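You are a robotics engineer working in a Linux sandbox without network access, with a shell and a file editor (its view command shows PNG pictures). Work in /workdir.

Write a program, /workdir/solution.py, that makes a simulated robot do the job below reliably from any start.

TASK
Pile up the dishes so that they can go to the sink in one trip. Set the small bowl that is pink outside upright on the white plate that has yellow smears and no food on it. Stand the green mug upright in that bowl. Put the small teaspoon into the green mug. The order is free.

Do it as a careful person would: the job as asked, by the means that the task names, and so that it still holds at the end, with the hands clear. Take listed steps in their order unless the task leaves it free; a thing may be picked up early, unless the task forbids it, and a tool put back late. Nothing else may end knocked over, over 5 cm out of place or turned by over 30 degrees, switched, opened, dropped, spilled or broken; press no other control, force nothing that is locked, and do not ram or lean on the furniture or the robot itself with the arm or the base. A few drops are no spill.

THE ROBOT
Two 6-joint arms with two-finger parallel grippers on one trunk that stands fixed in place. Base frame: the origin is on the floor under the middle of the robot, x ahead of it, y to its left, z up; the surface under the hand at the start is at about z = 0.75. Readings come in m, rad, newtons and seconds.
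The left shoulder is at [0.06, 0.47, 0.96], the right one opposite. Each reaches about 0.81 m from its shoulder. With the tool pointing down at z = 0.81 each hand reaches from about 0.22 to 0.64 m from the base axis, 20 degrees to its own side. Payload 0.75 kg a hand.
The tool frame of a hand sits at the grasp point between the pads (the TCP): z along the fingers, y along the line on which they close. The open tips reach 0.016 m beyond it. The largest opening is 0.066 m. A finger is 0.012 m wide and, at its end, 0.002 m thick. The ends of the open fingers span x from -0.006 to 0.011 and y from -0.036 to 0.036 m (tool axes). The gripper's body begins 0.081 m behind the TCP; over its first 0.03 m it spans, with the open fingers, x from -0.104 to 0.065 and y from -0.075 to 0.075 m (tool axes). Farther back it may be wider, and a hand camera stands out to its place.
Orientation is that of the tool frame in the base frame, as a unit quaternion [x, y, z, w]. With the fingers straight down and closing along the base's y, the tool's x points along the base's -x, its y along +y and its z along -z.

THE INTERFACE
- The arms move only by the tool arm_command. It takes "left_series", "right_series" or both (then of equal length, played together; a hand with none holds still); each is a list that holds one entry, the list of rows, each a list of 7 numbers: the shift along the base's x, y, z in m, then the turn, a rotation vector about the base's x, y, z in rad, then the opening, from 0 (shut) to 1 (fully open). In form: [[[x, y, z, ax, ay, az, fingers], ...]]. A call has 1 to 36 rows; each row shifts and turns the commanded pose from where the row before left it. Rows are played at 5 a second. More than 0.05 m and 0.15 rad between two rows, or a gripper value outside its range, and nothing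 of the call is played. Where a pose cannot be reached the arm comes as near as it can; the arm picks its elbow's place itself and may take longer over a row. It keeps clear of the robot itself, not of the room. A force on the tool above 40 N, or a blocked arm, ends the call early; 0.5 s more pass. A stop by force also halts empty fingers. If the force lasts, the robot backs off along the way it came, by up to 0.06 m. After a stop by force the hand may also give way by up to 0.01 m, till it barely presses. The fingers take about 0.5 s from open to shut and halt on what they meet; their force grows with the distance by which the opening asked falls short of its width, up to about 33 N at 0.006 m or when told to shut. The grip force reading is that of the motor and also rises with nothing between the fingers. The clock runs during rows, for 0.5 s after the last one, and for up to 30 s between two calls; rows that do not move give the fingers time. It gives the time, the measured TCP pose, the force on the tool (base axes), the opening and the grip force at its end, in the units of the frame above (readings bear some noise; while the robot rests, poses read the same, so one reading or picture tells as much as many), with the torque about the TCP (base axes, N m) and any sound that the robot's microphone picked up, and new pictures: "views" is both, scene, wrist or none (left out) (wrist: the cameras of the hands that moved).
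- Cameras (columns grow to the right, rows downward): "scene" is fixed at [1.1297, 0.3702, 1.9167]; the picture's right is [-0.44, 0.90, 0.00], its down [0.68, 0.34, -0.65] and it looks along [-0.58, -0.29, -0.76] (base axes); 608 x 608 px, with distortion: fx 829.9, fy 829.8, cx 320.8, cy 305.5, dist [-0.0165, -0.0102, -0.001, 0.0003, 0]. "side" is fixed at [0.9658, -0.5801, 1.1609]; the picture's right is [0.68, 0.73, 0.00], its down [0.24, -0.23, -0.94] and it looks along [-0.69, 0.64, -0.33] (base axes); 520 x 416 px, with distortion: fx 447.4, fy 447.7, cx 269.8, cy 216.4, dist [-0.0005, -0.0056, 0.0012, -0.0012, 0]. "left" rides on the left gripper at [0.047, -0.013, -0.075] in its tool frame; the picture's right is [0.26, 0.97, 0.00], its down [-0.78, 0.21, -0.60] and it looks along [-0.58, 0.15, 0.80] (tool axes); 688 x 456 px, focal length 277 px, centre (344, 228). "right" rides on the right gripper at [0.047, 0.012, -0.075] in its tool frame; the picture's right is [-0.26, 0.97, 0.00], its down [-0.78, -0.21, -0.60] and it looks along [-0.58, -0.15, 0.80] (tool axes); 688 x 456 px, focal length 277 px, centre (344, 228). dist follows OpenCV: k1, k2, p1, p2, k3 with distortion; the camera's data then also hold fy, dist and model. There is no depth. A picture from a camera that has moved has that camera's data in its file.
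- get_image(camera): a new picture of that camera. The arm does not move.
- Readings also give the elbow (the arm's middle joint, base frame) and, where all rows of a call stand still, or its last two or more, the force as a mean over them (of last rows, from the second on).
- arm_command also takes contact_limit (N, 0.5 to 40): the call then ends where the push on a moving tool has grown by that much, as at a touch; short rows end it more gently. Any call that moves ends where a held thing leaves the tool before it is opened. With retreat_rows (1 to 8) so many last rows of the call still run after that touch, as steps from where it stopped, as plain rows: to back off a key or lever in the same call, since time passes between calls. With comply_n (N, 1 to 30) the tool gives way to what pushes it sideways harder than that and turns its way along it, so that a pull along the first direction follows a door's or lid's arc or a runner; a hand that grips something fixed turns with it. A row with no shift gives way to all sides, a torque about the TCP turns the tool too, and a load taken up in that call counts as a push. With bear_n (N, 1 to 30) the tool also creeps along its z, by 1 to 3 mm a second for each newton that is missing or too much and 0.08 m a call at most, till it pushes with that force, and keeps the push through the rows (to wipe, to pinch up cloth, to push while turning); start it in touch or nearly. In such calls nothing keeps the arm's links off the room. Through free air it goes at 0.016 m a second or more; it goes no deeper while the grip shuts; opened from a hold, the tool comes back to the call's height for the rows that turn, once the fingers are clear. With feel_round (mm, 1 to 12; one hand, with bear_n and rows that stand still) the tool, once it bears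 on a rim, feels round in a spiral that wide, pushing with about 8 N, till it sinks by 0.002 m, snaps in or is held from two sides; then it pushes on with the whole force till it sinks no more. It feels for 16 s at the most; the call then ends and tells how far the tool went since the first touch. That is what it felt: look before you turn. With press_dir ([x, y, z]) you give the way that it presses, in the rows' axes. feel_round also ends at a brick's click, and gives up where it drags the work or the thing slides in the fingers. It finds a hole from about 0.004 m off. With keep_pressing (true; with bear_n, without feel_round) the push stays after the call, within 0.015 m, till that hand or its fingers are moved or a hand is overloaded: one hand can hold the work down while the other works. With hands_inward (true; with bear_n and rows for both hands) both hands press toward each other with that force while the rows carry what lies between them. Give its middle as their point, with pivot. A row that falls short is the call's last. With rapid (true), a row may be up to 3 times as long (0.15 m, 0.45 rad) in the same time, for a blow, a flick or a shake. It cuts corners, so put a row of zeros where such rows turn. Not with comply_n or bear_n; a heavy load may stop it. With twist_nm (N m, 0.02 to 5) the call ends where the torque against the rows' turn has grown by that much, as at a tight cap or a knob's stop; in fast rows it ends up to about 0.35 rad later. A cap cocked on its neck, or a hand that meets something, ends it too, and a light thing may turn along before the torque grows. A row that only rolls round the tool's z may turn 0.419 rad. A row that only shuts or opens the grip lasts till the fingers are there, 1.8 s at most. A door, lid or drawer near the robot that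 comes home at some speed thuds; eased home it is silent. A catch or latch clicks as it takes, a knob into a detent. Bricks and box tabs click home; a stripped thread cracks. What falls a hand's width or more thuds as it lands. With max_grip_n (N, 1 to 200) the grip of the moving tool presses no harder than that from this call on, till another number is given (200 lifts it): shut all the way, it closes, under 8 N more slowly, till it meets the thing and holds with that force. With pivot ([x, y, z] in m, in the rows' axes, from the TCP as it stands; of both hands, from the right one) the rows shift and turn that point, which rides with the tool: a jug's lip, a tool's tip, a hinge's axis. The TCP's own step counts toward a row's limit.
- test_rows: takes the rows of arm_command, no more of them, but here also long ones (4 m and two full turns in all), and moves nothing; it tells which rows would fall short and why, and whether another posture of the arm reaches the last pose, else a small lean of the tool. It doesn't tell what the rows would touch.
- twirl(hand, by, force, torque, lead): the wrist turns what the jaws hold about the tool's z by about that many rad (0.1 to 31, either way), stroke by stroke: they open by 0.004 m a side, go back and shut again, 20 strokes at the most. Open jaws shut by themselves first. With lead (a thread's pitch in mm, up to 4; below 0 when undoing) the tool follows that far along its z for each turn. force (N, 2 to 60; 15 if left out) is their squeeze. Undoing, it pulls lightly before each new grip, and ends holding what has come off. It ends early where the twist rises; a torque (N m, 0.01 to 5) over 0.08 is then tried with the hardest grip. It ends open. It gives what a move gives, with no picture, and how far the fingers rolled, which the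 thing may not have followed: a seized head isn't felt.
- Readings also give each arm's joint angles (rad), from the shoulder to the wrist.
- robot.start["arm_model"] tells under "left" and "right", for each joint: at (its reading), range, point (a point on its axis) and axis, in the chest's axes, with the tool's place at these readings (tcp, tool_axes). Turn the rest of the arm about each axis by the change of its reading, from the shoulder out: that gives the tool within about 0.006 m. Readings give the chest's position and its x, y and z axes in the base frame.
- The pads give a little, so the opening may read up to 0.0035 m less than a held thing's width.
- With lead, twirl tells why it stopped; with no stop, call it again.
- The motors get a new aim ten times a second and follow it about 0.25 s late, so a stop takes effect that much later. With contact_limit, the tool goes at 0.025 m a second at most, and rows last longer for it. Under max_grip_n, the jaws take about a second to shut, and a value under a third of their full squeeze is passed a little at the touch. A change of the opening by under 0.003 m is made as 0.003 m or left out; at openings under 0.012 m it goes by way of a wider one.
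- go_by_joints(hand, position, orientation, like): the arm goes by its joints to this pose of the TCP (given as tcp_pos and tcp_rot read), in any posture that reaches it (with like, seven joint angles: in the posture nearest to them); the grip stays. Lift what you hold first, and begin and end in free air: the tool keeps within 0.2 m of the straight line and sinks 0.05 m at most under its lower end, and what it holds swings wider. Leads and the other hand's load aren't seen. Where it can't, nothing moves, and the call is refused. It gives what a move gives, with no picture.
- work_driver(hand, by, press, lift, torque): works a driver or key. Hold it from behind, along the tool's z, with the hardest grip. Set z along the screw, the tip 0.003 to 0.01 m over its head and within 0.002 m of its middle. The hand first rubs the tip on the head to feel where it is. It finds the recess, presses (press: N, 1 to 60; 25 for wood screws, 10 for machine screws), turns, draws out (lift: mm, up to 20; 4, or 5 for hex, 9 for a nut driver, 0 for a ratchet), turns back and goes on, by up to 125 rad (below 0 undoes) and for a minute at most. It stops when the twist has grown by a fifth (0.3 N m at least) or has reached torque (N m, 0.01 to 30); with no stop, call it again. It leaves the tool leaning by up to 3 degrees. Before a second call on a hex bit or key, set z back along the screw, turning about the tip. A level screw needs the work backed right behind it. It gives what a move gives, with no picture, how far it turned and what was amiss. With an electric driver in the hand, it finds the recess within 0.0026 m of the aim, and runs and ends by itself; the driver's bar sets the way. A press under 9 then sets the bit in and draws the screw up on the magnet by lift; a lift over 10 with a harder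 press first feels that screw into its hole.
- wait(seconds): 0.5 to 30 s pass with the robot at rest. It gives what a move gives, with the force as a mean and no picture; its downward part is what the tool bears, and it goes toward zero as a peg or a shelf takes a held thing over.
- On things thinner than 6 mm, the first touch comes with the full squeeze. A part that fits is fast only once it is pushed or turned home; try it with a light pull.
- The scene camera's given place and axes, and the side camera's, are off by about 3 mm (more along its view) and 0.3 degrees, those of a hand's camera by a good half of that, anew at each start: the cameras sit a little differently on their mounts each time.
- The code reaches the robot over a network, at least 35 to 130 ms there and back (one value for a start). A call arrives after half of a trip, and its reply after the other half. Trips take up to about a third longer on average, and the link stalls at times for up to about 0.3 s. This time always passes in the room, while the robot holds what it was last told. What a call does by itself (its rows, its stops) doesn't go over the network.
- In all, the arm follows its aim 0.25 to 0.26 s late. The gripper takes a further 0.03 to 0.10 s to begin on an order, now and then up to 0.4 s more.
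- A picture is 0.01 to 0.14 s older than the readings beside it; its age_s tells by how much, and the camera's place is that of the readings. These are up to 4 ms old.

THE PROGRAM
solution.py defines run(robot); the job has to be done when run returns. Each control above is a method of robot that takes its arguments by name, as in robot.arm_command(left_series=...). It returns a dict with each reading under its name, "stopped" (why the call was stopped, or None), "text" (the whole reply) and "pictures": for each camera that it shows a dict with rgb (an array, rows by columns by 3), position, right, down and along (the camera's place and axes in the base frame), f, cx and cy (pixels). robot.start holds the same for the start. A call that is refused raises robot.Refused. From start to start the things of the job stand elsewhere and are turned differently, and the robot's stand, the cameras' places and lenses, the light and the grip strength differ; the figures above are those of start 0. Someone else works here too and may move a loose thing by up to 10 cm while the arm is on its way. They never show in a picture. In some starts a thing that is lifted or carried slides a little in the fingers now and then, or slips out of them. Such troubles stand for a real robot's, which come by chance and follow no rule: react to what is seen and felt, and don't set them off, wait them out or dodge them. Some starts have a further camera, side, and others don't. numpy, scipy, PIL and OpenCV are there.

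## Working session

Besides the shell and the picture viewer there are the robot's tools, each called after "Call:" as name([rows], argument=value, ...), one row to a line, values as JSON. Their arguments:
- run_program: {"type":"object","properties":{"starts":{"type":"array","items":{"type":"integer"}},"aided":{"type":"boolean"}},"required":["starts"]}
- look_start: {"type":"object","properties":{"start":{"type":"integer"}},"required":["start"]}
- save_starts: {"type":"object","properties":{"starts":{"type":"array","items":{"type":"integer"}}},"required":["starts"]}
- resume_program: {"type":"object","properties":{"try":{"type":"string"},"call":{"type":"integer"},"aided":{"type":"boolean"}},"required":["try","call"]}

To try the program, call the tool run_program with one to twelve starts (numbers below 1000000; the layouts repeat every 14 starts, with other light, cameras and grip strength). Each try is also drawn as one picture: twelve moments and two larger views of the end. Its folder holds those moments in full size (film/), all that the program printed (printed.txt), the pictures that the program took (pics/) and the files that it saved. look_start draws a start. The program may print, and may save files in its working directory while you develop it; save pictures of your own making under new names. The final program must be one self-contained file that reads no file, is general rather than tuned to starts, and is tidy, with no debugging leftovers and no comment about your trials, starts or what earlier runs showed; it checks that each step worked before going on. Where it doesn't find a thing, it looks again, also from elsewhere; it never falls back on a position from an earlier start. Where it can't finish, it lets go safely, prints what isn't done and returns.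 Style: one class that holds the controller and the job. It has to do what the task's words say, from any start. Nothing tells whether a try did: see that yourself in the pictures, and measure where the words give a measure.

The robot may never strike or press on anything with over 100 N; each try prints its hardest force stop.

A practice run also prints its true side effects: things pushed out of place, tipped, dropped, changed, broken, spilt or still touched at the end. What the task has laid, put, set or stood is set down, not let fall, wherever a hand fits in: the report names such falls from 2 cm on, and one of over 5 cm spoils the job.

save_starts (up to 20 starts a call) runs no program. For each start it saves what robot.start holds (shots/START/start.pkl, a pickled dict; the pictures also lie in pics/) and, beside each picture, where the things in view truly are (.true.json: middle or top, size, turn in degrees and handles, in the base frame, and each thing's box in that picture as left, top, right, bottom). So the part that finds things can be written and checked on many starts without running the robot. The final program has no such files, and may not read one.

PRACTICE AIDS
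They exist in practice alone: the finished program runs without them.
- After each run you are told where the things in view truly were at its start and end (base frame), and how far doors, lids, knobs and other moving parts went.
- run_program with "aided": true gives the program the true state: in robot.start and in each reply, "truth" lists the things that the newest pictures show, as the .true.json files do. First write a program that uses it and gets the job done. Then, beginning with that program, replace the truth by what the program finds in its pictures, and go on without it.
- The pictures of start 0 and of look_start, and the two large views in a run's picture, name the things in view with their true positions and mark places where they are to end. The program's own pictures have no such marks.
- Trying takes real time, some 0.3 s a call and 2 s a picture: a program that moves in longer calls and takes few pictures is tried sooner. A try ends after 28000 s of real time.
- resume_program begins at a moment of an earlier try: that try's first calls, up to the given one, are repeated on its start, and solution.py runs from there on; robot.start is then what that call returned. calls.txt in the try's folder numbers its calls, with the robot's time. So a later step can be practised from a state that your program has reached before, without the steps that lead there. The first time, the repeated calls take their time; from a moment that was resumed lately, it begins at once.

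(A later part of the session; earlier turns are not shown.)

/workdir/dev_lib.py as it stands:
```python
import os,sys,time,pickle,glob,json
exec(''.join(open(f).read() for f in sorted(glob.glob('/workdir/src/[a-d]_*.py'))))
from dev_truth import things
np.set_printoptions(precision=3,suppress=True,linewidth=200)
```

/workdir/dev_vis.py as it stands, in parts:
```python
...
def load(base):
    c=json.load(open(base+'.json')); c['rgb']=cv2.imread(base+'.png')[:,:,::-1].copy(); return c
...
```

View /workdir/runs/044_start105/film.png

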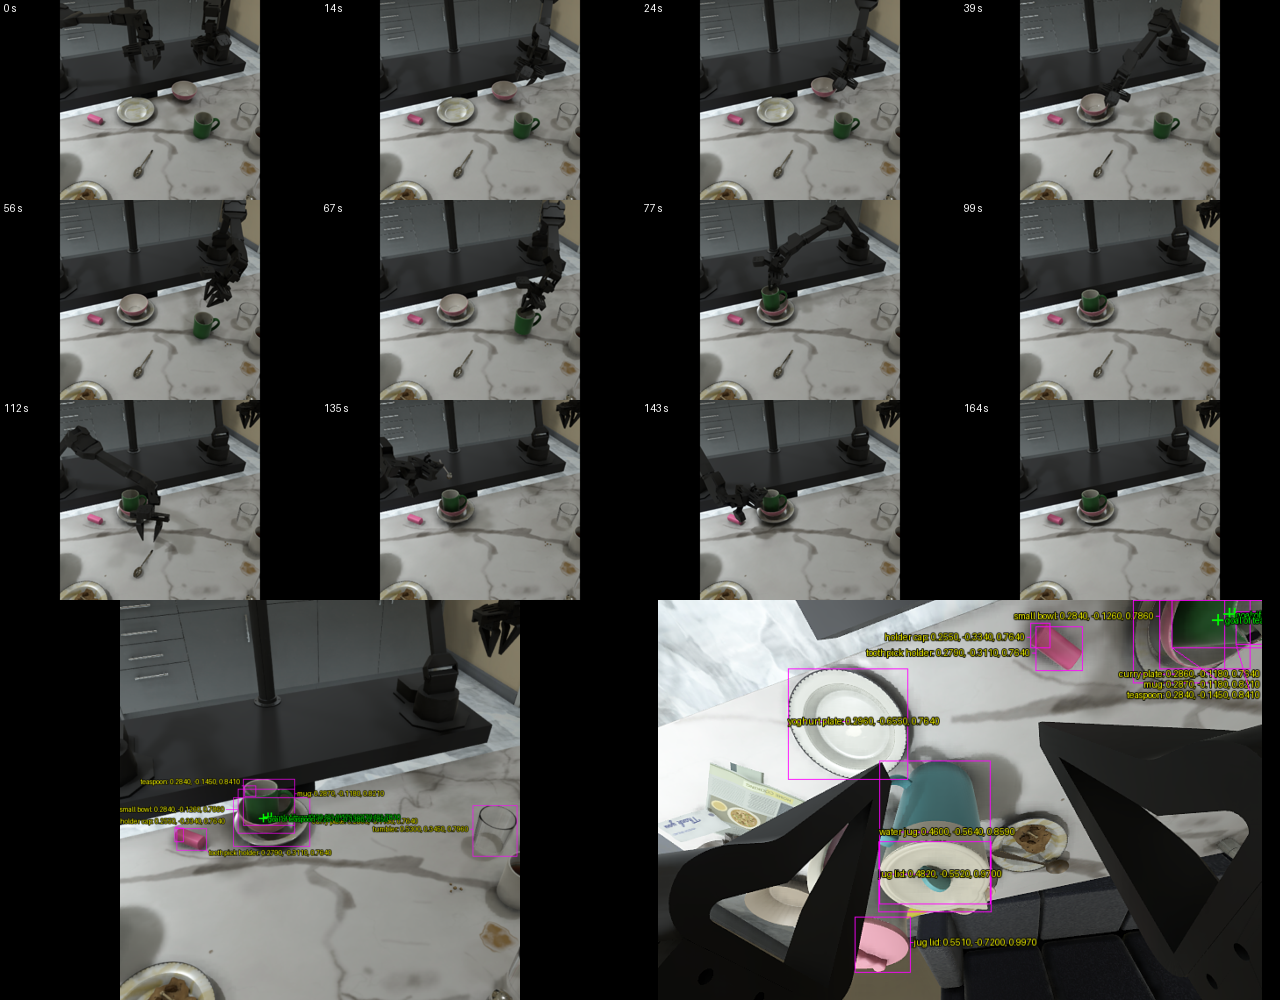

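Call:
run_program(starts=[210,211,212,213,214,215,216,217,218,219,220,221], aided=true)

```text
start 210: the program ran to its end; ended at 232 s after 159 calls; force stops 0; side effects: none; picture: runs/045_start210/film.png
truly, at the start (base frame, m): small bowl middle [0.427, 0.224, 0.781], turned -115.0 degrees; curry plate middle [0.292, -0.047, 0.764], turned 93.0 degrees; mug middle [0.492, 0.008, 0.797], turned -168.0 degrees; teaspoon middle [0.644, -0.107, 0.757], turned -123.0 degrees; toothpick holder middle [0.279, -0.261, 0.764], turned -46.0 degrees; holder cap middle [0.255, -0.284, 0.764], turned -49.0 degrees; jug lid middle [0.482, -0.502, 0.97], turned 28.0 degrees
truly, at the end (base frame, m): small bowl middle [0.299, -0.049, 0.786], turned -55.0 degrees; curry plate middle [0.292, -0.047, 0.764], turned 93.0 degrees; mug middle [0.292, -0.044, 0.821], turned 144.0 degrees; teaspoon middle [0.31, -0.071, 0.84], turned 139.0 degrees; jug lid middle [0.482, -0.502, 0.97], turned 28.0 degrees; water jug middle [0.46, -0.514, 0.859], turned 28.0 degrees; yoghurt plate middle [0.296, -0.605, 0.764], turned -15.0 degrees; jug lid middle [0.551, -0.67, 0.997], turned 2.0 degrees; holder cap middle [0.255, -0.284, 0.764], turned -49.0 degrees; toothpick holder middle [0.279, -0.261, 0.764], turned -46.0 degrees; water jug middle [0.529, -0.671, 0.869], turned 2.0 degrees; tumbler middle [0.53, 0.395, 0.796], turned -90.0 degrees
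                                                                                                                                                                                                                                                                                                                                                                                                                                                                                                                                                                                                                                                                                                                                                                                                                                                                                                                                                                                                                                                                                                                                                                                                                                                                                                                                                                                                                                                                                                                                                                                                                                                                                                                                                                                                                                                                                                                                                                                                                                                                                                                                                                                                                                                                                                                                                                                                                                                                                                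                         
TILTS {'b': 0, 'p': 0, 'm': 2, 's': 123}
END calls 159 clock 231.8 cpu 21

start 211: the program ran to its end; ended at 187 s after 129 calls; force stops 0; side effects: none; picture: runs/045_start211/film.png
truly, at the start (base frame, m): small bowl middle [0.316, 0.138, 0.781], turned -136.0 degrees; curry plate middle [0.348, -0.159, 0.764], turned -64.0 degrees; mug middle [0.606, -0.073, 0.797], turned -130.0 degrees; teaspoon middle [0.613, -0.237, 0.757], turned -27.0 degrees; toothpick holder middle [0.279, -0.361, 0.764], turned -46.0 degrees; holder cap middle [0.254, -0.384, 0.764], turned -49.0 degrees; tumbler middle [0.53, 0.295, 0.796], turned -90.0 degrees; jug lid middle [0.482, -0.602, 0.97], turned 28.0 degrees; chicken scrap middle [0.63, -0.432, 0.765], turned -117.0 degrees; chicken bone middle [0.645, -0.439, 0.766], turned -142.0 degrees
truly, at the end (base frame, m): small bowl middle [0.353, -0.146, 0.786], turned -149.0 degrees; curry plate middle [0.348, -0.159, 0.764], turned -64.0 degrees; mug middle [0.352, -0.154, 0.821], turned -105.0 degrees; teaspoon middle [0.355, -0.121, 0.844], turned -56.0 degrees; jug lid middle [0.482, -0.602, 0.97], turned 28.0 degrees; holder cap middle [0.254, -0.384, 0.764], turned -49.0 degrees; toothpick holder middle [0.279, -0.361, 0.764], turned -46.0 degrees; water jug middle [0.46, -0.614, 0.859], turned 28.0 degrees; yoghurt plate middle [0.296, -0.705, 0.764], turned -15.0 degrees; jug lid middle [0.551, -0.77, 0.997], turned 2.0 degrees
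                                                                                                                                                                                                                                                                                                                                                                                                                                                                                                                                                                                                                                                                                                                                                                                                                                                                                                                                                                                                                                                                                                                                                                                                                                                                                                                                                                                                                                                                                                                                                                                                                                                                                                                                                                                                                                                                                                                                                                                                                                                                                                                                                                                                                                                                                                                                                                                                                                                                                                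                         
TILTS {'b': 0, 'p': 0, 'm': 3, 's': 100}
END calls 129 clock 186.7 cpu 17

start 212: the program ran to its end; ended at 208 s after 145 calls; force stops 0; side effects: none; picture: runs/045_start212/film.png
truly, at the start (base frame, m): small bowl middle [0.35, 0.037, 0.781], turned 40.0 degrees; curry plate middle [0.296, -0.202, 0.764], turned 100.0 degrees; mug middle [0.467, 0.056, 0.797], turned 86.0 degrees; teaspoon middle [0.617, -0.111, 0.757], turned -156.0 degrees; toothpick holder middle [0.229, -0.361, 0.764], turned -46.0 degrees; holder cap middle [0.204, -0.384, 0.764], turned -49.0 degrees; tumbler middle [0.48, 0.295, 0.796], turned -90.0 degrees
truly, at the end (base frame, m): small bowl middle [0.298, -0.197, 0.786], turned 60.0 degrees; curry plate middle [0.296, -0.202, 0.764], turned 100.0 degrees; mug middle [0.301, -0.187, 0.821], turned 83.0 degrees; teaspoon middle [0.309, -0.22, 0.841], turned 123.0 degrees; jug lid middle [0.432, -0.602, 0.97], turned 28.0 degrees; water jug middle [0.41, -0.614, 0.859], turned 28.0 degrees; holder cap middle [0.204, -0.384, 0.764], turned -49.0 degrees; toothpick holder middle [0.229, -0.361, 0.764], turned -46.0 degrees; jug lid middle [0.501, -0.77, 0.997], turned 2.0 degrees; yoghurt plate middle [0.246, -0.705, 0.764], turned -15.0 degrees; tumbler middle [0.48, 0.295, 0.796], turned -90.0 degrees
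                                                                                                                                                                                                                                                                                                                                                                                                                                                                                                                                                                                                                                                                                                                                                                                                                                                                                                                                                                                                                                                                                                                                                                                                                                                                                                                                                                                                                                                                                                                                                                                                                                                                                                                                                                                                                                                                                                                                                                                                                                                                                                                                                                                                                                                                                                                                                                                                                                                                                                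                          
TILTS {'b': 0, 'p': 0, 'm': 4, 's': 62}
END calls 145 clock 208.1 cpu 20

start 213: the program ran to its end; ended at 279 s after 175 calls; force stops 3, the hardest at 40 N; side effects: none; picture: runs/045_start213/film.png
truly, at the start (base frame, m): small bowl middle [0.277, 0.179, 0.781], turned -153.0 degrees; curry plate middle [0.366, -0.136, 0.764], turned 12.0 degrees; mug middle [0.504, 0.168, 0.797], turned 166.0 degrees; teaspoon middle [0.636, -0.207, 0.757], turned -174.0 degrees; toothpick holder middle [0.279, -0.311, 0.764], turned -46.0 degrees; holder cap middle [0.255, -0.334, 0.764], turned -49.0 degrees; tumbler middle [0.53, 0.345, 0.796], turned -90.0 degrees; bread crumb middle [0.617, 0.211, 0.752], turned 10.0 degrees
truly, at the end (base frame, m): small bowl middle [0.364, -0.142, 0.786], turned -123.0 degrees; curry plate middle [0.366, -0.136, 0.764], turned 12.0 degrees; mug middle [0.369, -0.135, 0.821], turned 57.0 degrees; teaspoon middle [0.355, -0.158, 0.84], turned 95.0 degrees; jug lid middle [0.482, -0.552, 0.97], turned 28.0 degrees; water jug middle [0.46, -0.564, 0.859], turned 28.0 degrees; holder cap middle [0.255, -0.334, 0.764], turned -49.0 degrees; toothpick holder middle [0.279, -0.311, 0.764], turned -46.0 degrees; yoghurt plate middle [0.296, -0.655, 0.764], turned -15.0 degrees; jug lid middle [0.551, -0.72, 0.997], turned 2.0 degrees; tumbler middle [0.53, 0.345, 0.796], turned -90.0 degrees
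                                                                                                                                                                                                                                                                                                                                                                                                                                                                                                                                                                                                                                                                                                                                                                                                                                                                                                                                                                                                                                                                                                                                                                                                                                                                                                                                                                                                                                                                                                                                                                                                                                                                                                                                                                                                                                                                                                                                                                                                                                                                                                                                                                                                                                                                                                                                                                                                                                                                                                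                          
TILTS {'b': 0, 'p': 0, 'm': 7, 's': 63}
END calls 175 clock 278.5 cpu 24

start 214: the program ran to its end; ended at 212 s after 143 calls; force stops 0; side effects: none; picture: runs/045_start214/film.png
truly, at the start (base frame, m): small bowl middle [0.412, 0.218, 0.781], turned 51.0 degrees; curry plate middle [0.35, -0.026, 0.764], turned 2.0 degrees; mug middle [0.589, 0.112, 0.797], turned -91.0 degrees; teaspoon middle [0.541, -0.087, 0.757], turned -175.0 degrees; toothpick holder middle [0.279, -0.261, 0.764], turned -46.0 degrees; holder cap middle [0.254, -0.284, 0.764], turned -49.0 degrees
truly, at the end (base frame, m): small bowl middle [0.352, -0.028, 0.786], turned 18.0 degrees; curry plate middle [0.35, -0.026, 0.764], turned 2.0 degrees; mug middle [0.348, -0.035, 0.822], turned -131.0 degrees; teaspoon middle [0.376, -0.026, 0.843], turned 176.0 degrees; jug lid middle [0.482, -0.502, 0.97], turned 28.0 degrees; water jug middle [0.46, -0.514, 0.859], turned 28.0 degrees; yoghurt plate middle [0.296, -0.605, 0.764], turned -15.0 degrees; jug lid middle [0.551, -0.67, 0.997], turned 2.0 degrees; holder cap middle [0.254, -0.284, 0.764], turned -49.0 degrees; toothpick holder middle [0.279, -0.261, 0.764], turned -46.0 degrees; tumbler middle [0.53, 0.395, 0.796], turned -90.0 degrees; water jug middle [0.529, -0.671, 0.869], turned 2.0 degrees
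                                                                                                                                                                                                                                                                                                                                                                                                                                                                                                                                                                                                                                                                                                                                                                                                                                                                                                                                                                                                                                                                                                                                                                                                                                                                                                                                                                                                                                                                                                                                                                                                                                                                                                                                                                                                                                                                                                                                                                                                                                                                                                                                                                                                                                                                                                                                                                                                                                                                                                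                          
TILTS {'b': 0, 'p': 0, 'm': 1, 's': 65}
END calls 143 clock 211.6 cpu 20

start 215: the program ran to its end; ended at 179 s after 124 calls; force stops 0; side effects: none; picture: runs/045_start215/film.png
truly, at the start (base frame, m): small bowl middle [0.389, 0.251, 0.781], turned 11.0 degrees; curry plate middle [0.382, -0.108, 0.764], turned -100.0 degrees; mug middle [0.454, 0.084, 0.797], turned -3.0 degrees; teaspoon middle [0.619, -0.108, 0.757], turned 7.0 degrees; tumbler middle [0.53, 0.345, 0.796], turned -90.0 degrees; toothpick holder middle [0.279, -0.311, 0.764], turned -46.0 degrees; holder cap middle [0.254, -0.334, 0.764], turned -49.0 degrees; bread crumb middle [0.61, 0.2, 0.752], turned -90.0 degrees; bread crumb middle [0.617, 0.211, 0.752], turned 10.0 degrees; mug middle [0.665, 0.325, 0.797], turned 110.0 degrees
truly, at the end (base frame, m): small bowl middle [0.387, -0.107, 0.786], turned 46.0 degrees; curry plate middle [0.382, -0.108, 0.764], turned -100.0 degrees; mug middle [0.391, -0.116, 0.821], turned -71.0 degrees; teaspoon middle [0.365, -0.078, 0.846], turned -49.0 degrees; jug lid middle [0.482, -0.552, 0.97], turned 28.0 degrees; water jug middle [0.46, -0.564, 0.859], turned 28.0 degrees; holder cap middle [0.254, -0.334, 0.764], turned -49.0 degrees; toothpick holder middle [0.279, -0.311, 0.764], turned -46.0 degrees; yoghurt plate middle [0.296, -0.655, 0.764], turned -15.0 degrees; jug lid middle [0.551, -0.72, 0.997], turned 2.0 degrees; water jug middle [0.529, -0.721, 0.869], turned 2.0 degrees; tumbler middle [0.53, 0.345, 0.796], turned -90.0 degrees
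                                                                                                                                                                                                                                                                                                                                                                                                                                                                                                                                                                                                                                                                                                                                                                                                                                                                                                                                                                                                                                                                                                                                                                                                                                                                                                                                                                                                                                                                                                                                                                                                                                                                                                                                                                                                                                                                                                                                                                                                                                                                                                                                                                                                                                                                                                                                                                                                                                                                                                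                          
TILTS {'b': 0, 'p': 0, 'm': 4, 's': 90}
END calls 124 clock 179.0 cpu 17

start 216: the program ran to its end; ended at 236 s after 157 calls; force stops 0; side effects: none; picture: runs/045_start216/film.png
truly, at the start (base frame, m): small bowl middle [0.33, 0.241, 0.781], turned 34.0 degrees; curry plate middle [0.288, -0.006, 0.764], turned -61.0 degrees; mug middle [0.659, 0.148, 0.797], turned 59.0 degrees; teaspoon middle [0.577, -0.072, 0.757], turned -107.0 degrees; toothpick holder middle [0.279, -0.211, 0.764], turned -46.0 degrees; tumbler middle [0.53, 0.445, 0.796], turned -90.0 degrees; holder cap middle [0.254, -0.234, 0.764], turned -49.0 degrees; mug middle [0.665, 0.425, 0.797], turned 110.0 degrees; jug lid middle [0.482, -0.452, 0.97], turned 28.0 degrees
truly, at the end (base frame, m): small bowl middle [0.288, -0.009, 0.786], turned 18.0 degrees; curry plate middle [0.288, -0.006, 0.764], turned -61.0 degrees; mug middle [0.289, 0.0, 0.821], turned 79.0 degrees; teaspoon middle [0.269, -0.029, 0.842], turned 47.0 degrees; jug lid middle [0.482, -0.452, 0.97], turned 28.0 degrees; water jug middle [0.46, -0.464, 0.859], turned 28.0 degrees; jug lid middle [0.551, -0.62, 0.997], turned 2.0 degrees; yoghurt plate middle [0.296, -0.555, 0.764], turned -15.0 degrees; water jug middle [0.529, -0.621, 0.869], turned 2.0 degrees; holder cap middle [0.254, -0.234, 0.764], turned -49.0 degrees; tumbler middle [0.53, 0.445, 0.796], turned -90.0 degrees; toothpick holder middle [0.279, -0.211, 0.764], turned -46.0 degrees
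                                                                                                                                                                                                                                                                                                                                                                                                                                                                                                                                                                                                                                                                                                                                                                                                                                                                                                                                                                                                                                                                                                                                                                                                                                                                                                                                                                                                                                                                                                                                                                                                                                                                                                                                                                                                                                                                                                                                                                                                                                                                                                                                                                                                                                                                                                                                                                                                                                                                                                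                          
TILTS {'b': 0, 'p': 0, 'm': 6, 's': 62}
END calls 157 clock 235.7 cpu 21

start 217: the program ran to its end; ended at 165 s after 110 calls; force stops 0; side effects: none; picture: runs/045_start217/film.png
truly, at the start (base frame, m): small bowl middle [0.257, 0.155, 0.781], turned 169.0 degrees; curry plate middle [0.286, -0.118, 0.764], turned -103.0 degrees; mug middle [0.519, 0.141, 0.797], turned 76.0 degrees; teaspoon middle [0.576, -0.16, 0.757], turned -47.0 degrees; tumbler middle [0.53, 0.345, 0.796], turned -90.0 degrees; toothpick holder middle [0.279, -0.311, 0.764], turned -46.0 degrees; mug middle [0.665, 0.325, 0.797], turned 110.0 degrees; holder cap middle [0.254, -0.334, 0.764], turned -49.0 degrees
truly, at the end (base frame, m): small bowl middle [0.282, -0.12, 0.786], turned -175.0 degrees; curry plate middle [0.286, -0.118, 0.764], turned -103.0 degrees; mug middle [0.286, -0.113, 0.822], turned 70.0 degrees; teaspoon middle [0.261, -0.121, 0.843], turned 21.0 degrees; jug lid middle [0.482, -0.552, 0.97], turned 28.0 degrees; water jug middle [0.46, -0.564, 0.859], turned 28.0 degrees; holder cap middle [0.254, -0.334, 0.764], turned -49.0 degrees; toothpick holder middle [0.279, -0.311, 0.764], turned -46.0 degrees; yoghurt plate middle [0.296, -0.655, 0.764], turned -15.0 degrees; jug lid middle [0.551, -0.72, 0.997], turned 2.0 degrees; tumbler middle [0.53, 0.345, 0.796], turned -90.0 degrees
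                                                                                                                                                                                                                                                                                                                                                                                                                                                                                                                                                                                                                                                                                                                                                                                                                                                                                                                                                                                                                                                                                                                                                                                                                                                                                                                                                                                                                                                                                                                                                                                                                                                                                                                                                                                                                                                                                                                                                                                                                                                                                                                                                                                                                                                                                                                                                                                                                                                                                                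                          
TILTS {'b': 0, 'p': 0, 'm': 3, 's': 98}
END calls 110 clock 164.6 cpu 16

start 218: the program ran to its end; ended at 276 s after 174 calls; force stops 0; side effects: none; picture: runs/045_start218/film.png
truly, at the start (base frame, m): small bowl middle [0.278, 0.146, 0.781], turned 94.0 degrees; curry plate middle [0.34, -0.224, 0.764], turned -120.0 degrees; mug middle [0.648, -0.099, 0.797], turned -139.0 degrees; teaspoon middle [0.621, -0.366, 0.757], turned -177.0 degrees; tumbler middle [0.53, 0.245, 0.796], turned -90.0 degrees; bread crumb middle [0.61, 0.1, 0.752], turned -90.0 degrees; toothpick holder middle [0.278, -0.411, 0.764], turned -46.0 degrees; holder cap middle [0.254, -0.434, 0.764], turned -49.0 degrees; mug middle [0.665, 0.225, 0.797], turned 110.0 degrees
truly, at the end (base frame, m): small bowl middle [0.341, -0.217, 0.786], turned 80.0 degrees; curry plate middle [0.34, -0.224, 0.764], turned -120.0 degrees; mug middle [0.342, -0.225, 0.821], turned -79.0 degrees; teaspoon middle [0.319, -0.205, 0.843], turned -55.0 degrees; jug lid middle [0.482, -0.652, 0.97], turned 28.0 degrees; holder cap middle [0.254, -0.434, 0.764], turned -49.0 degrees; toothpick holder middle [0.278, -0.411, 0.764], turned -46.0 degrees; water jug middle [0.46, -0.664, 0.859], turned 28.0 degrees; yoghurt plate middle [0.296, -0.755, 0.764], turned -15.0 degrees
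                                                                                                                                                                                                                                                                                                                                                                                                                                                                                                                                                                                                                                                                                                                                                                                                                                                                                                                                                                                                                                                                                                                                                                                                                                                                                                                                                                                                                                                                                                                                                                                                                                                                                                                                                                                                                                                                                                                                                                                                                                                                                                                                                                                                                                                                                                                                                                                                                                                                                                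                         
TILTS {'b': 0, 'p': 0, 'm': 4, 's': 101}
END calls 174 clock 276.4 cpu 24

start 219: the program ran to its end; ended at 199 s after 124 calls; force stops 1, the hardest at 40 N; side effects: none; picture: runs/045_start219/film.png
truly, at the start (base frame, m): small bowl middle [0.328, 0.2, 0.781], turned -44.0 degrees; curry plate middle [0.303, -0.177, 0.764], turned -85.0 degrees; mug middle [0.566, 0.007, 0.797], turned 92.0 degrees; teaspoon middle [0.56, -0.215, 0.757], turned 66.0 degrees; tumbler middle [0.53, 0.295, 0.796], turned -90.0 degrees; toothpick holder middle [0.279, -0.361, 0.764], turned -46.0 degrees; holder cap middle [0.255, -0.384, 0.764], turned -49.0 degrees; bread crumb middle [0.61, 0.15, 0.752], turned -90.0 degrees; bread crumb middle [0.617, 0.161, 0.752], turned 10.0 degrees
truly, at the end (base frame, m): small bowl middle [0.303, -0.182, 0.786], turned 62.0 degrees; curry plate middle [0.303, -0.177, 0.764], turned -85.0 degrees; mug middle [0.299, -0.173, 0.821], turned 113.0 degrees; teaspoon middle [0.318, -0.209, 0.841], turned 119.0 degrees; jug lid middle [0.482, -0.602, 0.97], turned 28.0 degrees; holder cap middle [0.255, -0.384, 0.764], turned -49.0 degrees; toothpick holder middle [0.279, -0.361, 0.764], turned -46.0 degrees; water jug middle [0.46, -0.614, 0.859], turned 28.0 degrees; yoghurt plate middle [0.296, -0.705, 0.764], turned -15.0 degrees; jug lid middle [0.551, -0.77, 0.997], turned 2.0 degrees
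                                                                                                                                                                                                                                                                                                                                                                                                                                                                                                                                                                                                                                                                                                                                                                                                                                                                                                                                                                                                                                                                                                                                                                                                                                                                                                                                                                                                                                                                                                                                                                                                                                                                                                                                                                                                                                                                                                                                                                                                                                                                                                                                                                                                                                                                                                                                                                                                                                                                                                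                          
TILTS {'b': 0, 'p': 0, 'm': 8, 's': 65}
END calls 124 clock 198.9 cpu 19

start 220: the program ran to its end; ended at 207 s after 133 calls; force stops 0; side effects: none; picture: runs/045_start220/film.png
truly, at the start (base frame, m): small bowl middle [0.278, -0.033, 0.781], turned 32.0 degrees; curry plate middle [0.342, -0.304, 0.764], turned 53.0 degrees; mug middle [0.524, -0.231, 0.797], turned -90.0 degrees; teaspoon middle [0.616, -0.245, 0.757], turned 98.0 degrees; tumbler middle [0.53, 0.145, 0.796], turned -90.0 degrees; toothpick holder middle [0.279, -0.511, 0.764], turned -46.0 degrees; holder cap middle [0.255, -0.534, 0.764], turned -49.0 degrees; mug middle [0.665, 0.125, 0.797], turned 110.0 degrees
truly, at the end (base frame, m): small bowl middle [0.342, -0.299, 0.786], turned 3.0 degrees; curry plate middle [0.342, -0.304, 0.764], turned 53.0 degrees; mug middle [0.337, -0.306, 0.821], turned -111.0 degrees; teaspoon middle [0.351, -0.265, 0.849], turned -86.0 degrees; toothpick holder middle [0.279, -0.511, 0.764], turned -46.0 degrees; holder cap middle [0.255, -0.534, 0.764], turned -49.0 degrees; jug lid middle [0.482, -0.752, 0.97], turned 28.0 degrees; water jug middle [0.46, -0.764, 0.859], turned 28.0 degrees
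                                                                                                                                                                                                                                                                                                                                                                                                                                                                                                                                                                                                                                                                                                                                                                                                                                                                                                                                                                                                                                                                                                                                                                                                                                                                                                                                                                                                                                                                                                                                                                                                                                                                                                                                                                                                                                                                                                                                                                                                                                                                                                                                                                                                                                                                                                                                                                                                                                                                                                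                          
TILTS {'b': 0, 'p': 0, 'm': 3, 's': 76}
END calls 133 clock 206.7 cpu 19

start 221: the program ran to its end; ended at 178 s after 111 calls; force stops 0; side effects: none; picture: runs/045_start221/film.png
truly, at the start (base frame, m): small bowl middle [0.422, 0.145, 0.781], turned 34.0 degrees; curry plate middle [0.301, -0.099, 0.764], turned 79.0 degrees; mug middle [0.643, 0.088, 0.797], turned -134.0 degrees; teaspoon middle [0.529, -0.125, 0.757], turned 50.0 degrees; toothpick holder middle [0.279, -0.261, 0.764], turned -46.0 degrees; holder cap middle [0.254, -0.284, 0.764], turned -49.0 degrees; tumbler middle [0.53, 0.395, 0.796], turned -90.0 degrees; jug lid middle [0.482, -0.502, 0.97], turned 28.0 degrees; bread crumb middle [0.61, 0.25, 0.752], turned -90.0 degrees
truly, at the end (base frame, m): small bowl middle [0.301, -0.104, 0.786], turned 18.0 degrees; curry plate middle [0.301, -0.099, 0.764], turned 79.0 degrees; mug middle [0.294, -0.107, 0.821], turned -155.0 degrees; teaspoon middle [0.314, -0.081, 0.841], turned -91.0 degrees; jug lid middle [0.482, -0.502, 0.97], turned 28.0 degrees; water jug middle [0.46, -0.514, 0.859], turned 28.0 degrees; yoghurt plate middle [0.296, -0.605, 0.764], turned -15.0 degrees; jug lid middle [0.551, -0.67, 0.997], turned 2.0 degrees; holder cap middle [0.254, -0.284, 0.764], turned -49.0 degrees; toothpick holder middle [0.279, -0.261, 0.764], turned -46.0 degrees; water jug middle [0.529, -0.671, 0.869], turned 2.0 degrees; tumbler middle [0.53, 0.395, 0.796], turned -90.0 degrees
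                                                                                                                                                                                                                                                                                                                                                                                                                                                                                                                                                                                                                                                                                                                                                                                                                                                                                                                                                                                                                                                                                                                                                                                                                                                                                                                                                                                                                                                                                                                                                                                                                                                                                                                                                                                                                                                                                                                                                                                                                                                                                                                                                                                                                                                                                                                                                                                                                                                                                                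                          
TILTS {'b': 0, 'p': 0, 'm': 6, 's': 58}
END calls 111 clock 178.1 cpu 17
```

```bash
cd /workdir; cat > chk.sh <<'E'
#!/bin/sh
# troubles, stops and shortfalls of a run
cd /workdir
grep -H -E "Trouble|STOPPED|Not done|Traceback" runs/$1_*/printed.txt | sed 's/runs.//; s/.printed.txt//' | cut -c1-150
python - $1 <<'P'
import pickle,glob,re,sys
for f in sorted(glob.glob(f'runs/{sys.argv[1]}_*/log.pkl')):
    log,snaps=pickle.load(open(f,'rb'))
    hits=[(n,k[:5],re.sub(r'row \d+:? ?','',v)[:70]) for n,name,kw,rep in log for k,v in rep.items() if 'out of reach' in k]
    if hits: print(f[5:-8],len(hits),hits[:2])
P
E
chmod +x chk.sh; ./chk.sh 045; grep -v '^ *$' runs/045_start213/printed.txt | grep -B6 -A3 STOPPED | cut -c1-170; grep -v '^ *$' runs/045_start219/printed.txt | grep -B3 -A3 STOPPED | cut -c1-170
```

```text
045_start213:Trouble: the spoon is not where it was
045_start213:101 STOPPED stopped in row 3 (right hand): the force on the tool passed its limit 
045_start213:109 STOPPED stopped in row 1 (right hand): the force on the tool passed its limit 
045_start213:110 STOPPED stopped in row 8 (right hand): the force on the tool passed its limit 
045_start218:55 STOPPED stopped in row 12 (right hand): the held thing left the tool; the comm
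045_start218:Trouble: the right arm was stopped: stopped in row 12 (right hand): the held thing left the tool; the commanded pose is now the measured 
045_start219:95 STOPPED stopped in row 4 (right hand): the force on the tool passed its limit 
045_start220:Trouble: the spoon is not where it was
PLAN spoon right 7.30 relay elbow 1.02 tilt 27 27 along -5 skew 0
87 140s sight z0.847 s (0.632 -0.216 0.744 t2)[-4 -9 -6 T0]
89 142s sight z0.789 s (0.611 -0.217 0.748 t6)[-26 -10 -2 T0]
PLAN spoon right 7.11 relay elbow 1.04 tilt 24 18 along -33 skew 0
91 146s sight z0.850 s (0.625 -0.216 0.753 t2)[-11 -9 3 T0]
93 150s sight z0.798 s (0.631 -0.214 0.747 t1)[-5 -7 -3 T0]
101 STOPPED stopped in row 3 (right hand): the force on the tool passed its limit 
103 land [16.5 13.9 11.1  5.4  3.2 -1.4 -2.1 -1.9 -1.6 -1.9]
104 162s sight z0.767 s (0.636 -0.212 0.747 t1)[-0 -6 -3 T0]
108 167s look r S:mp W: e[0, 0, -2] r[0.0, 0.0, 0.0] g0.0017 s* (0.639 -0.214 0.783 t1)[-1 -1 -7 T88]
109 STOPPED stopped in row 1 (right hand): the force on the tool passed its limit 
110 STOPPED stopped in row 8 (right hand): the force on the tool passed its limit 
115 182s look r S:bmp W: e[0, 0, -2] r[0.0, 0.0, 0.0] g0.0017 s* (0.321 0.049 0.775 t0)[2 -8 -10 T90]
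118 183s look r S:bmp W: e[0, 0, -2] r[0.0, 0.0, 0.0] g0.0017 s* (0.319 0.051 0.772 t0)[2 -8 -11 T90]
122 land [12.   8.3  3.7  0.1]
85 146s sight z0.792 s (0.568 -0.208 0.747 t2)[8 7 -3 T0]
93 land [20.  14.6 11.1  7.   1.9  0.3  0.3  0.2]
94 154s sight z0.767 s (0.567 -0.209 0.750 t1)[7 6 -0 T0]
95 STOPPED stopped in row 4 (right hand): the force on the tool passed its limit 
99 158s look r S:bmp W: e[1, 14, -6] r[-2.5, -0.1, -1.8] g0.0072 s* (0.566 -0.209 0.774 t1)[6 4 -0 T2]
100 SLIDE spoon [ 7. -4.  2.] g0.0072 T75 z1.015
104 169s look r S:bmp W:bp e[1, 8, -6] r[0.6, -5.6, -0.5] g0.0072 s* (0.315 -0.206 0.999 t75)[-2 3 -7 T76]
```

```bash
cd /workdir && for s in 213 220; do grep -v '^ *$' runs/045_start$s/printed.txt | grep -B7 -A5 "Trouble" | cut -c1-200; echo; done; python dev_f4.py 045_start213 99 111 | cut -c1-200; grep -v '^ *$' runs/045_start218/printed.txt | grep -B4 -A5 "Trouble" | cut -c1-200
```

```text
69 land [12.2  5.9  3.4  0.4 -2.3]
73 111s SURVEY m (0.358 -0.160 0.773 t6)[4 -6 -3 T7] b (0.368 -0.147 0.755 t0)[4 -5 0 T0] p (0.371 -0.142 0.750 t0)[5 -6 -0 T0] s (0.641 -0.213 0.750 t0)[5 -6 0 T0]
UNDONE ['spoon']
PLAN spoon right 7.16 relay elbow 1.08 tilt 27 27 along -5 skew 0
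75 118s sight z0.848 s (0.632 -0.216 0.747 t2)[-4 -9 -3 T0]
77 120s sight z0.791 s (0.615 -0.215 0.749 t5)[-21 -9 -1 T0]
80 123s sight z0.793 s (0.615 -0.215 0.749 t5)[-21 -9 -1 T0]
Trouble: the spoon is not where it was
85 134s SURVEY m (0.361 -0.161 0.774 t6)[5 -7 -1 T7] b (0.368 -0.147 0.755 t0)[4 -5 -0 T0] p (0.371 -0.142 0.750 t0)[5 -6 -0 T0] s (0.652 -0.213 0.750 t0)[16 -6 0 T0]
UNDONE ['spoon']
PLAN spoon right 7.30 relay elbow 1.02 tilt 27 27 along -5 skew 0
87 140s sight z0.847 s (0.632 -0.216 0.744 t2)[-4 -9 -6 T0]
89 142s sight z0.789 s (0.611 -0.217 0.748 t6)[-26 -10 -2 T0]

70 land [10.4  5.7  2.9  1.4  0.7  0.7]
74 98s SURVEY m (0.333 -0.276 0.774 t4)[-12 11 -1 T3] b (0.327 -0.288 0.755 t0)[-15 11 0 T0] p (0.330 -0.294 0.750 t0)[-12 10 0 T0] s (0.605 -0.237 0.750 t0)[-11 8 0 T0]
UNDONE ['spoon']
PLAN spoon right 1.63 direct elbow 1.10 tilt 27 45 along -33 skew -15
77 104s look r S:bmp W:bmp e[-19, 15, 0] r[1.0, 1.8, 0.1] g0.0660 s (0.605 -0.237 0.750 t0)[-11 8 0 T0]
80 115s sight z0.846 s (0.604 -0.243 0.739 t2)[-12 2 -11 T0]
82 118s sight z0.787 s (0.604 -0.243 0.739 t2)[30 -49 -11 T13]
Trouble: the spoon is not where it was
87 128s SURVEY m (0.332 -0.275 0.773 t4)[-13 12 -1 T3] b (0.327 -0.288 0.755 t0)[-15 11 0 T0] p (0.330 -0.294 0.750 t0)[-12 10 0 T0] s (0.563 -0.184 0.750 t0)[-11 10 0 T13]
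UNDONE ['spoon']
PLAN spoon right 1.47 direct elbow 1.17 tilt 27 45 along -33 skew 0
90 134s look r S:bmp W:bmp e[-20, 15, 0] r[0.9, 1.7, 0.1] g0.0651 s (0.563 -0.184 0.750 t0)[-11 10 0 T13]
93 146s sight z0.847 s (0.562 -0.196 0.745 t3)[-12 -2 -5 T13]

99 r 3 dq [ 7  2 -5] el 0.61 z 0.769 |F| 5 tau [-2.9 -1.4] beyond [  57 -105   52] 
100 r 3 dq [2 0 0] el 0.61 z 0.768 |F| 13 tau [-5.5 -2.2] beyond [  62 -104   46] 
101 r 3 dq [  5 -14  10] el 0.59 z 0.769 |F| 27 tau [-0.   1.6] beyond [0 0 0] stopped in row 3 
102 r 3 dq [ -2   5 -21] el 0.60 z 0.769 |F| 3 tau [-0.  -0.2] beyond [-6  9  3] 
103 r 1 dq [0 0 7] el 0.60 z 0.769 |F| 14 tau [2.4 0.3] beyond [-21  10   9] 
105 r 5 dq [0 2 0] el 0.60 z 0.768 |F| 20 tau [-0.1 -1.3] beyond [-15  10   2] 
106 r 9 dq [-38 -42  72] el 0.56 z 0.804 |F| 11 tau [5.6 2.4] beyond [-54  36 -18] 
109 r 23 dq [-4 -2  5] el 0.56 z 0.807 |F| 27 tau [-0.1  1.4] beyond [0 0 0] stopped in row 1 
110 r 23 dq [-26  21 -14] el 0.58 z 0.817 |F| 30 tau [-0.1  1.7] beyond [0 0 0] stopped in row 8 
111 r 23 dq [-380  513 -131] el 1.09 z 0.882 |F| 8 tau [4.2 2.4] beyond [-34   1  -2] 
49 74s look r S:bmp W:m e[5, 11, -6] r[-2.5, -1.6, 1.7] g0.0425 m (0.666 -0.085 0.750 t0)[3 2 0 T0]
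53 82s look r S:bmp W:m e[4, 11, -6] r[-2.5, -2.0, 1.6] g0.0070 m* (0.661 -0.089 0.765 t2)[6 -1 -2 T4]
55 STOPPED stopped in row 12 (right hand): the held thing left the tool; the comm
55 SLIDE mug [ 4. 14. 78.] g0.0000 T0 z0.797
Trouble: the right arm was stopped: stopped in row 12 (right hand): the held thing left the tool; the commanded pose is now the measured one
60 102s SURVEY m (0.469 -0.104 0.750 t0)[6 3 0 T0] b (0.348 -0.219 0.755 t0)[9 3 0 T0] p (0.351 -0.220 0.750 t0)[11 4 -0 T0] s (0.625 -0.357 0.750 t0)[4 9 0 T0]
UNDONE ['mug', 'spoon']
63 109s look r S:bmp W:bmp e[12, 10, -9] r[-3.7, -0.8, 2.9] g0.0658 m (0.470 -0.104 0.750 t0)[9 2 0 T0]
PLAN mug right 1.14 direct elbow 1.28 tilt 0 0 
66 115s look r S:bmp W:m e[19, 7, -9] r[-3.0, 4.0, 2.5] g0.0418 m (0.469 -0.104 0.750 t0)[7 2 0 T0]
```

```bash
cd /workdir && cat dev_k7.py | head -30; python dev_k7.py 12 2>&1 | tail -32 | cut -c1-190; cat runs/039_start20[2467]/printed.txt | cut -c1-100
```

```text
from dev_view import *
# every loss of a held thing: where, from what height, gap before
for d in sorted(glob.glob('runs/*/log.pkl')):
    tag=d.split('/')[1]
    if int(tag[:3])<int(sys.argv[1]): continue
    R=Run(tag); prev=None; shut=None; rows_since=0
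    for n,name,kw,rep in R.log:
        if name!='arm_command': continue
        h='left' if 'left_series' in kw else 'right'; rows=np.array(kw[h+'_series'][0]); g=rep[h+'_finger_gap']
        if rows[0,6]>0.02 and rows[-1,6]<0.01: shut=(n,rep['clock'],np.array(rep[h+'_tcp_pos']),g)
        if rep['stopped'] and 'left the tool' in rep['stopped'] and shut:
            p=np.array(rep[h+'_tcp_pos']); T=rep['truth']; T=T['things'] if isinstance(T,dict) else T
            near=min([t for t in T if t['name'] in('mug','small bowl','teaspoon')],key=lambda t:np.linalg.norm((np.array(t['centre'])-shut[2])[:2]) + (0.2 if (t['name']=='teaspoon')!=(shut[2][2]<0.79) else 0))
            print(tag[1:],n,near['name'],'g at shut %.1f before %.1f'%(1000*shut[3],1000*prev),'t %.1f'%(rep['clock']-shut[1]),'moved',np.round(1000*(p-shut[2])),'T',near['tilt'])
        prev=g
14_start47 220 teaspoon g at shut 2.3 before 2.3 t 1.7 moved [-2. -2.  6.] T 18
15_start60 86 teaspoon g at shut 6.8 before 6.8 t 4.4 moved [-2. -2. 22.] T 13
15_start63 96 teaspoon g at shut 2.1 before 1.3 t 6.5 moved [-1.  1. 16.] T 13
16_start54 103 teaspoon g at shut 8.1 before 8.1 t 27.4 moved [-320.   35.  128.] T 62
16_start64 158 teaspoon g at shut 7.0 before 7.0 t 2.6 moved [-1. -1. 20.] T 0
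16_start77 50 mug g at shut 6.3 before 5.0 t 7.1 moved [-66. -71.  54.] T 0
17_start85 140 teaspoon g at shut 7.7 before 7.7 t 6.9 moved [-107.   48.  146.] T 176
17_start85 166 teaspoon g at shut 8.1 before 8.1 t 5.0 moved [16.  8. 96.] T 178
17_start87 19 small bowl g at shut 8.9 before 8.9 t 7.3 moved [ 17. -96.  47.] T 0
17_start87 127 teaspoon g at shut 5.2 before 5.3 t 9.6 moved [-126.  -80.   62.] T 19
17_start88 19 small bowl g at shut 9.7 before 9.7 t 5.6 moved [ -36. -106.   41.] T 0
17_start88 194 teaspoon g at shut 8.0 before 8.0 t 2.1 moved [-4.  1. 16.] T 13
17_start89 107 teaspoon g at shut 7.8 before 1.5 t 14.9 moved [ 2. -1. 31.] T 18
17_start89 134 teaspoon g at shut 8.4 before 8.4 t 4.3 moved [ 5.  5. 51.] T 5
17_start89 164 teaspoon g at shut 8.1 before 8.1 t 5.9 moved [ 6.  4. 54.] T 18
17_start89 189 teaspoon g at shut 7.8 before 7.8 t 5.7 moved [  1.   4. 113.] T 1
17_start91 121 teaspoon g at shut 0.0 before 40.9 t 0.0 moved [0. 0. 0.] T 2
17_start92 60 mug g at shut 8.3 before 7.7 t 7.2 moved [ 4.  1. 37.] T 0
17_start93 111 teaspoon g at shut 8.1 before 8.1 t 5.1 moved [ 7.  2. 48.] T 13
17_start93 140 teaspoon g at shut 7.8 before 7.8 t 10.8 moved [-155.   64.  183.] T 18
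17_start94 96 teaspoon g at shut 8.5 before 8.5 t 2.4 moved [-1. -2. 15.] T 18
25_start102 180 teaspoon g at shut 6.2 before 6.2 t 10.3 moved [-97. 119. 215.] T 18
25_start105 56 mug g at shut 6.5 before 6.4 t 6.7 moved [-87. -86.  59.] T 0
28_start110 93 teaspoon g at shut 1.4 before 1.4 t 4.6 moved [-1. -0. 23.] T 5
28_start113 72 mug g at shut 5.7 before 4.6 t 17.1 moved [-60.  -9.  61.] T 0
Traceback (most recent call last):
  File "/workdir/dev_k7.py", line 6, in <module>
    R=Run(tag); prev=None; shut=None; rows_since=0
  File "/workdir/dev_view.py", line 6, in __init__
    s.dir=glob.glob(f'/workdir/runs/{tag}*')[0]; s.log,s.snaps=pickle.load(open(s.dir+'/log.pkl','rb'))
                                                               ~~~~~~~~~~~^^^^^^^^^^^^^^^^^^^^^^^^^^^^^
EOFError: Ran out of input
Trouble: the right arm was stopped: stopped in row 31 (right hand): the held thing left the tool; th
Trouble: the right arm was stopped: stopped in row 28 (right hand): the held thing left the tool; th
Trouble: the right arm was stopped: stopped in row 13 (right hand): the held thing left the tool; th
Trouble: the left arm was stopped: stopped in row 14 (left hand): the held thing left the tool; the 
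```

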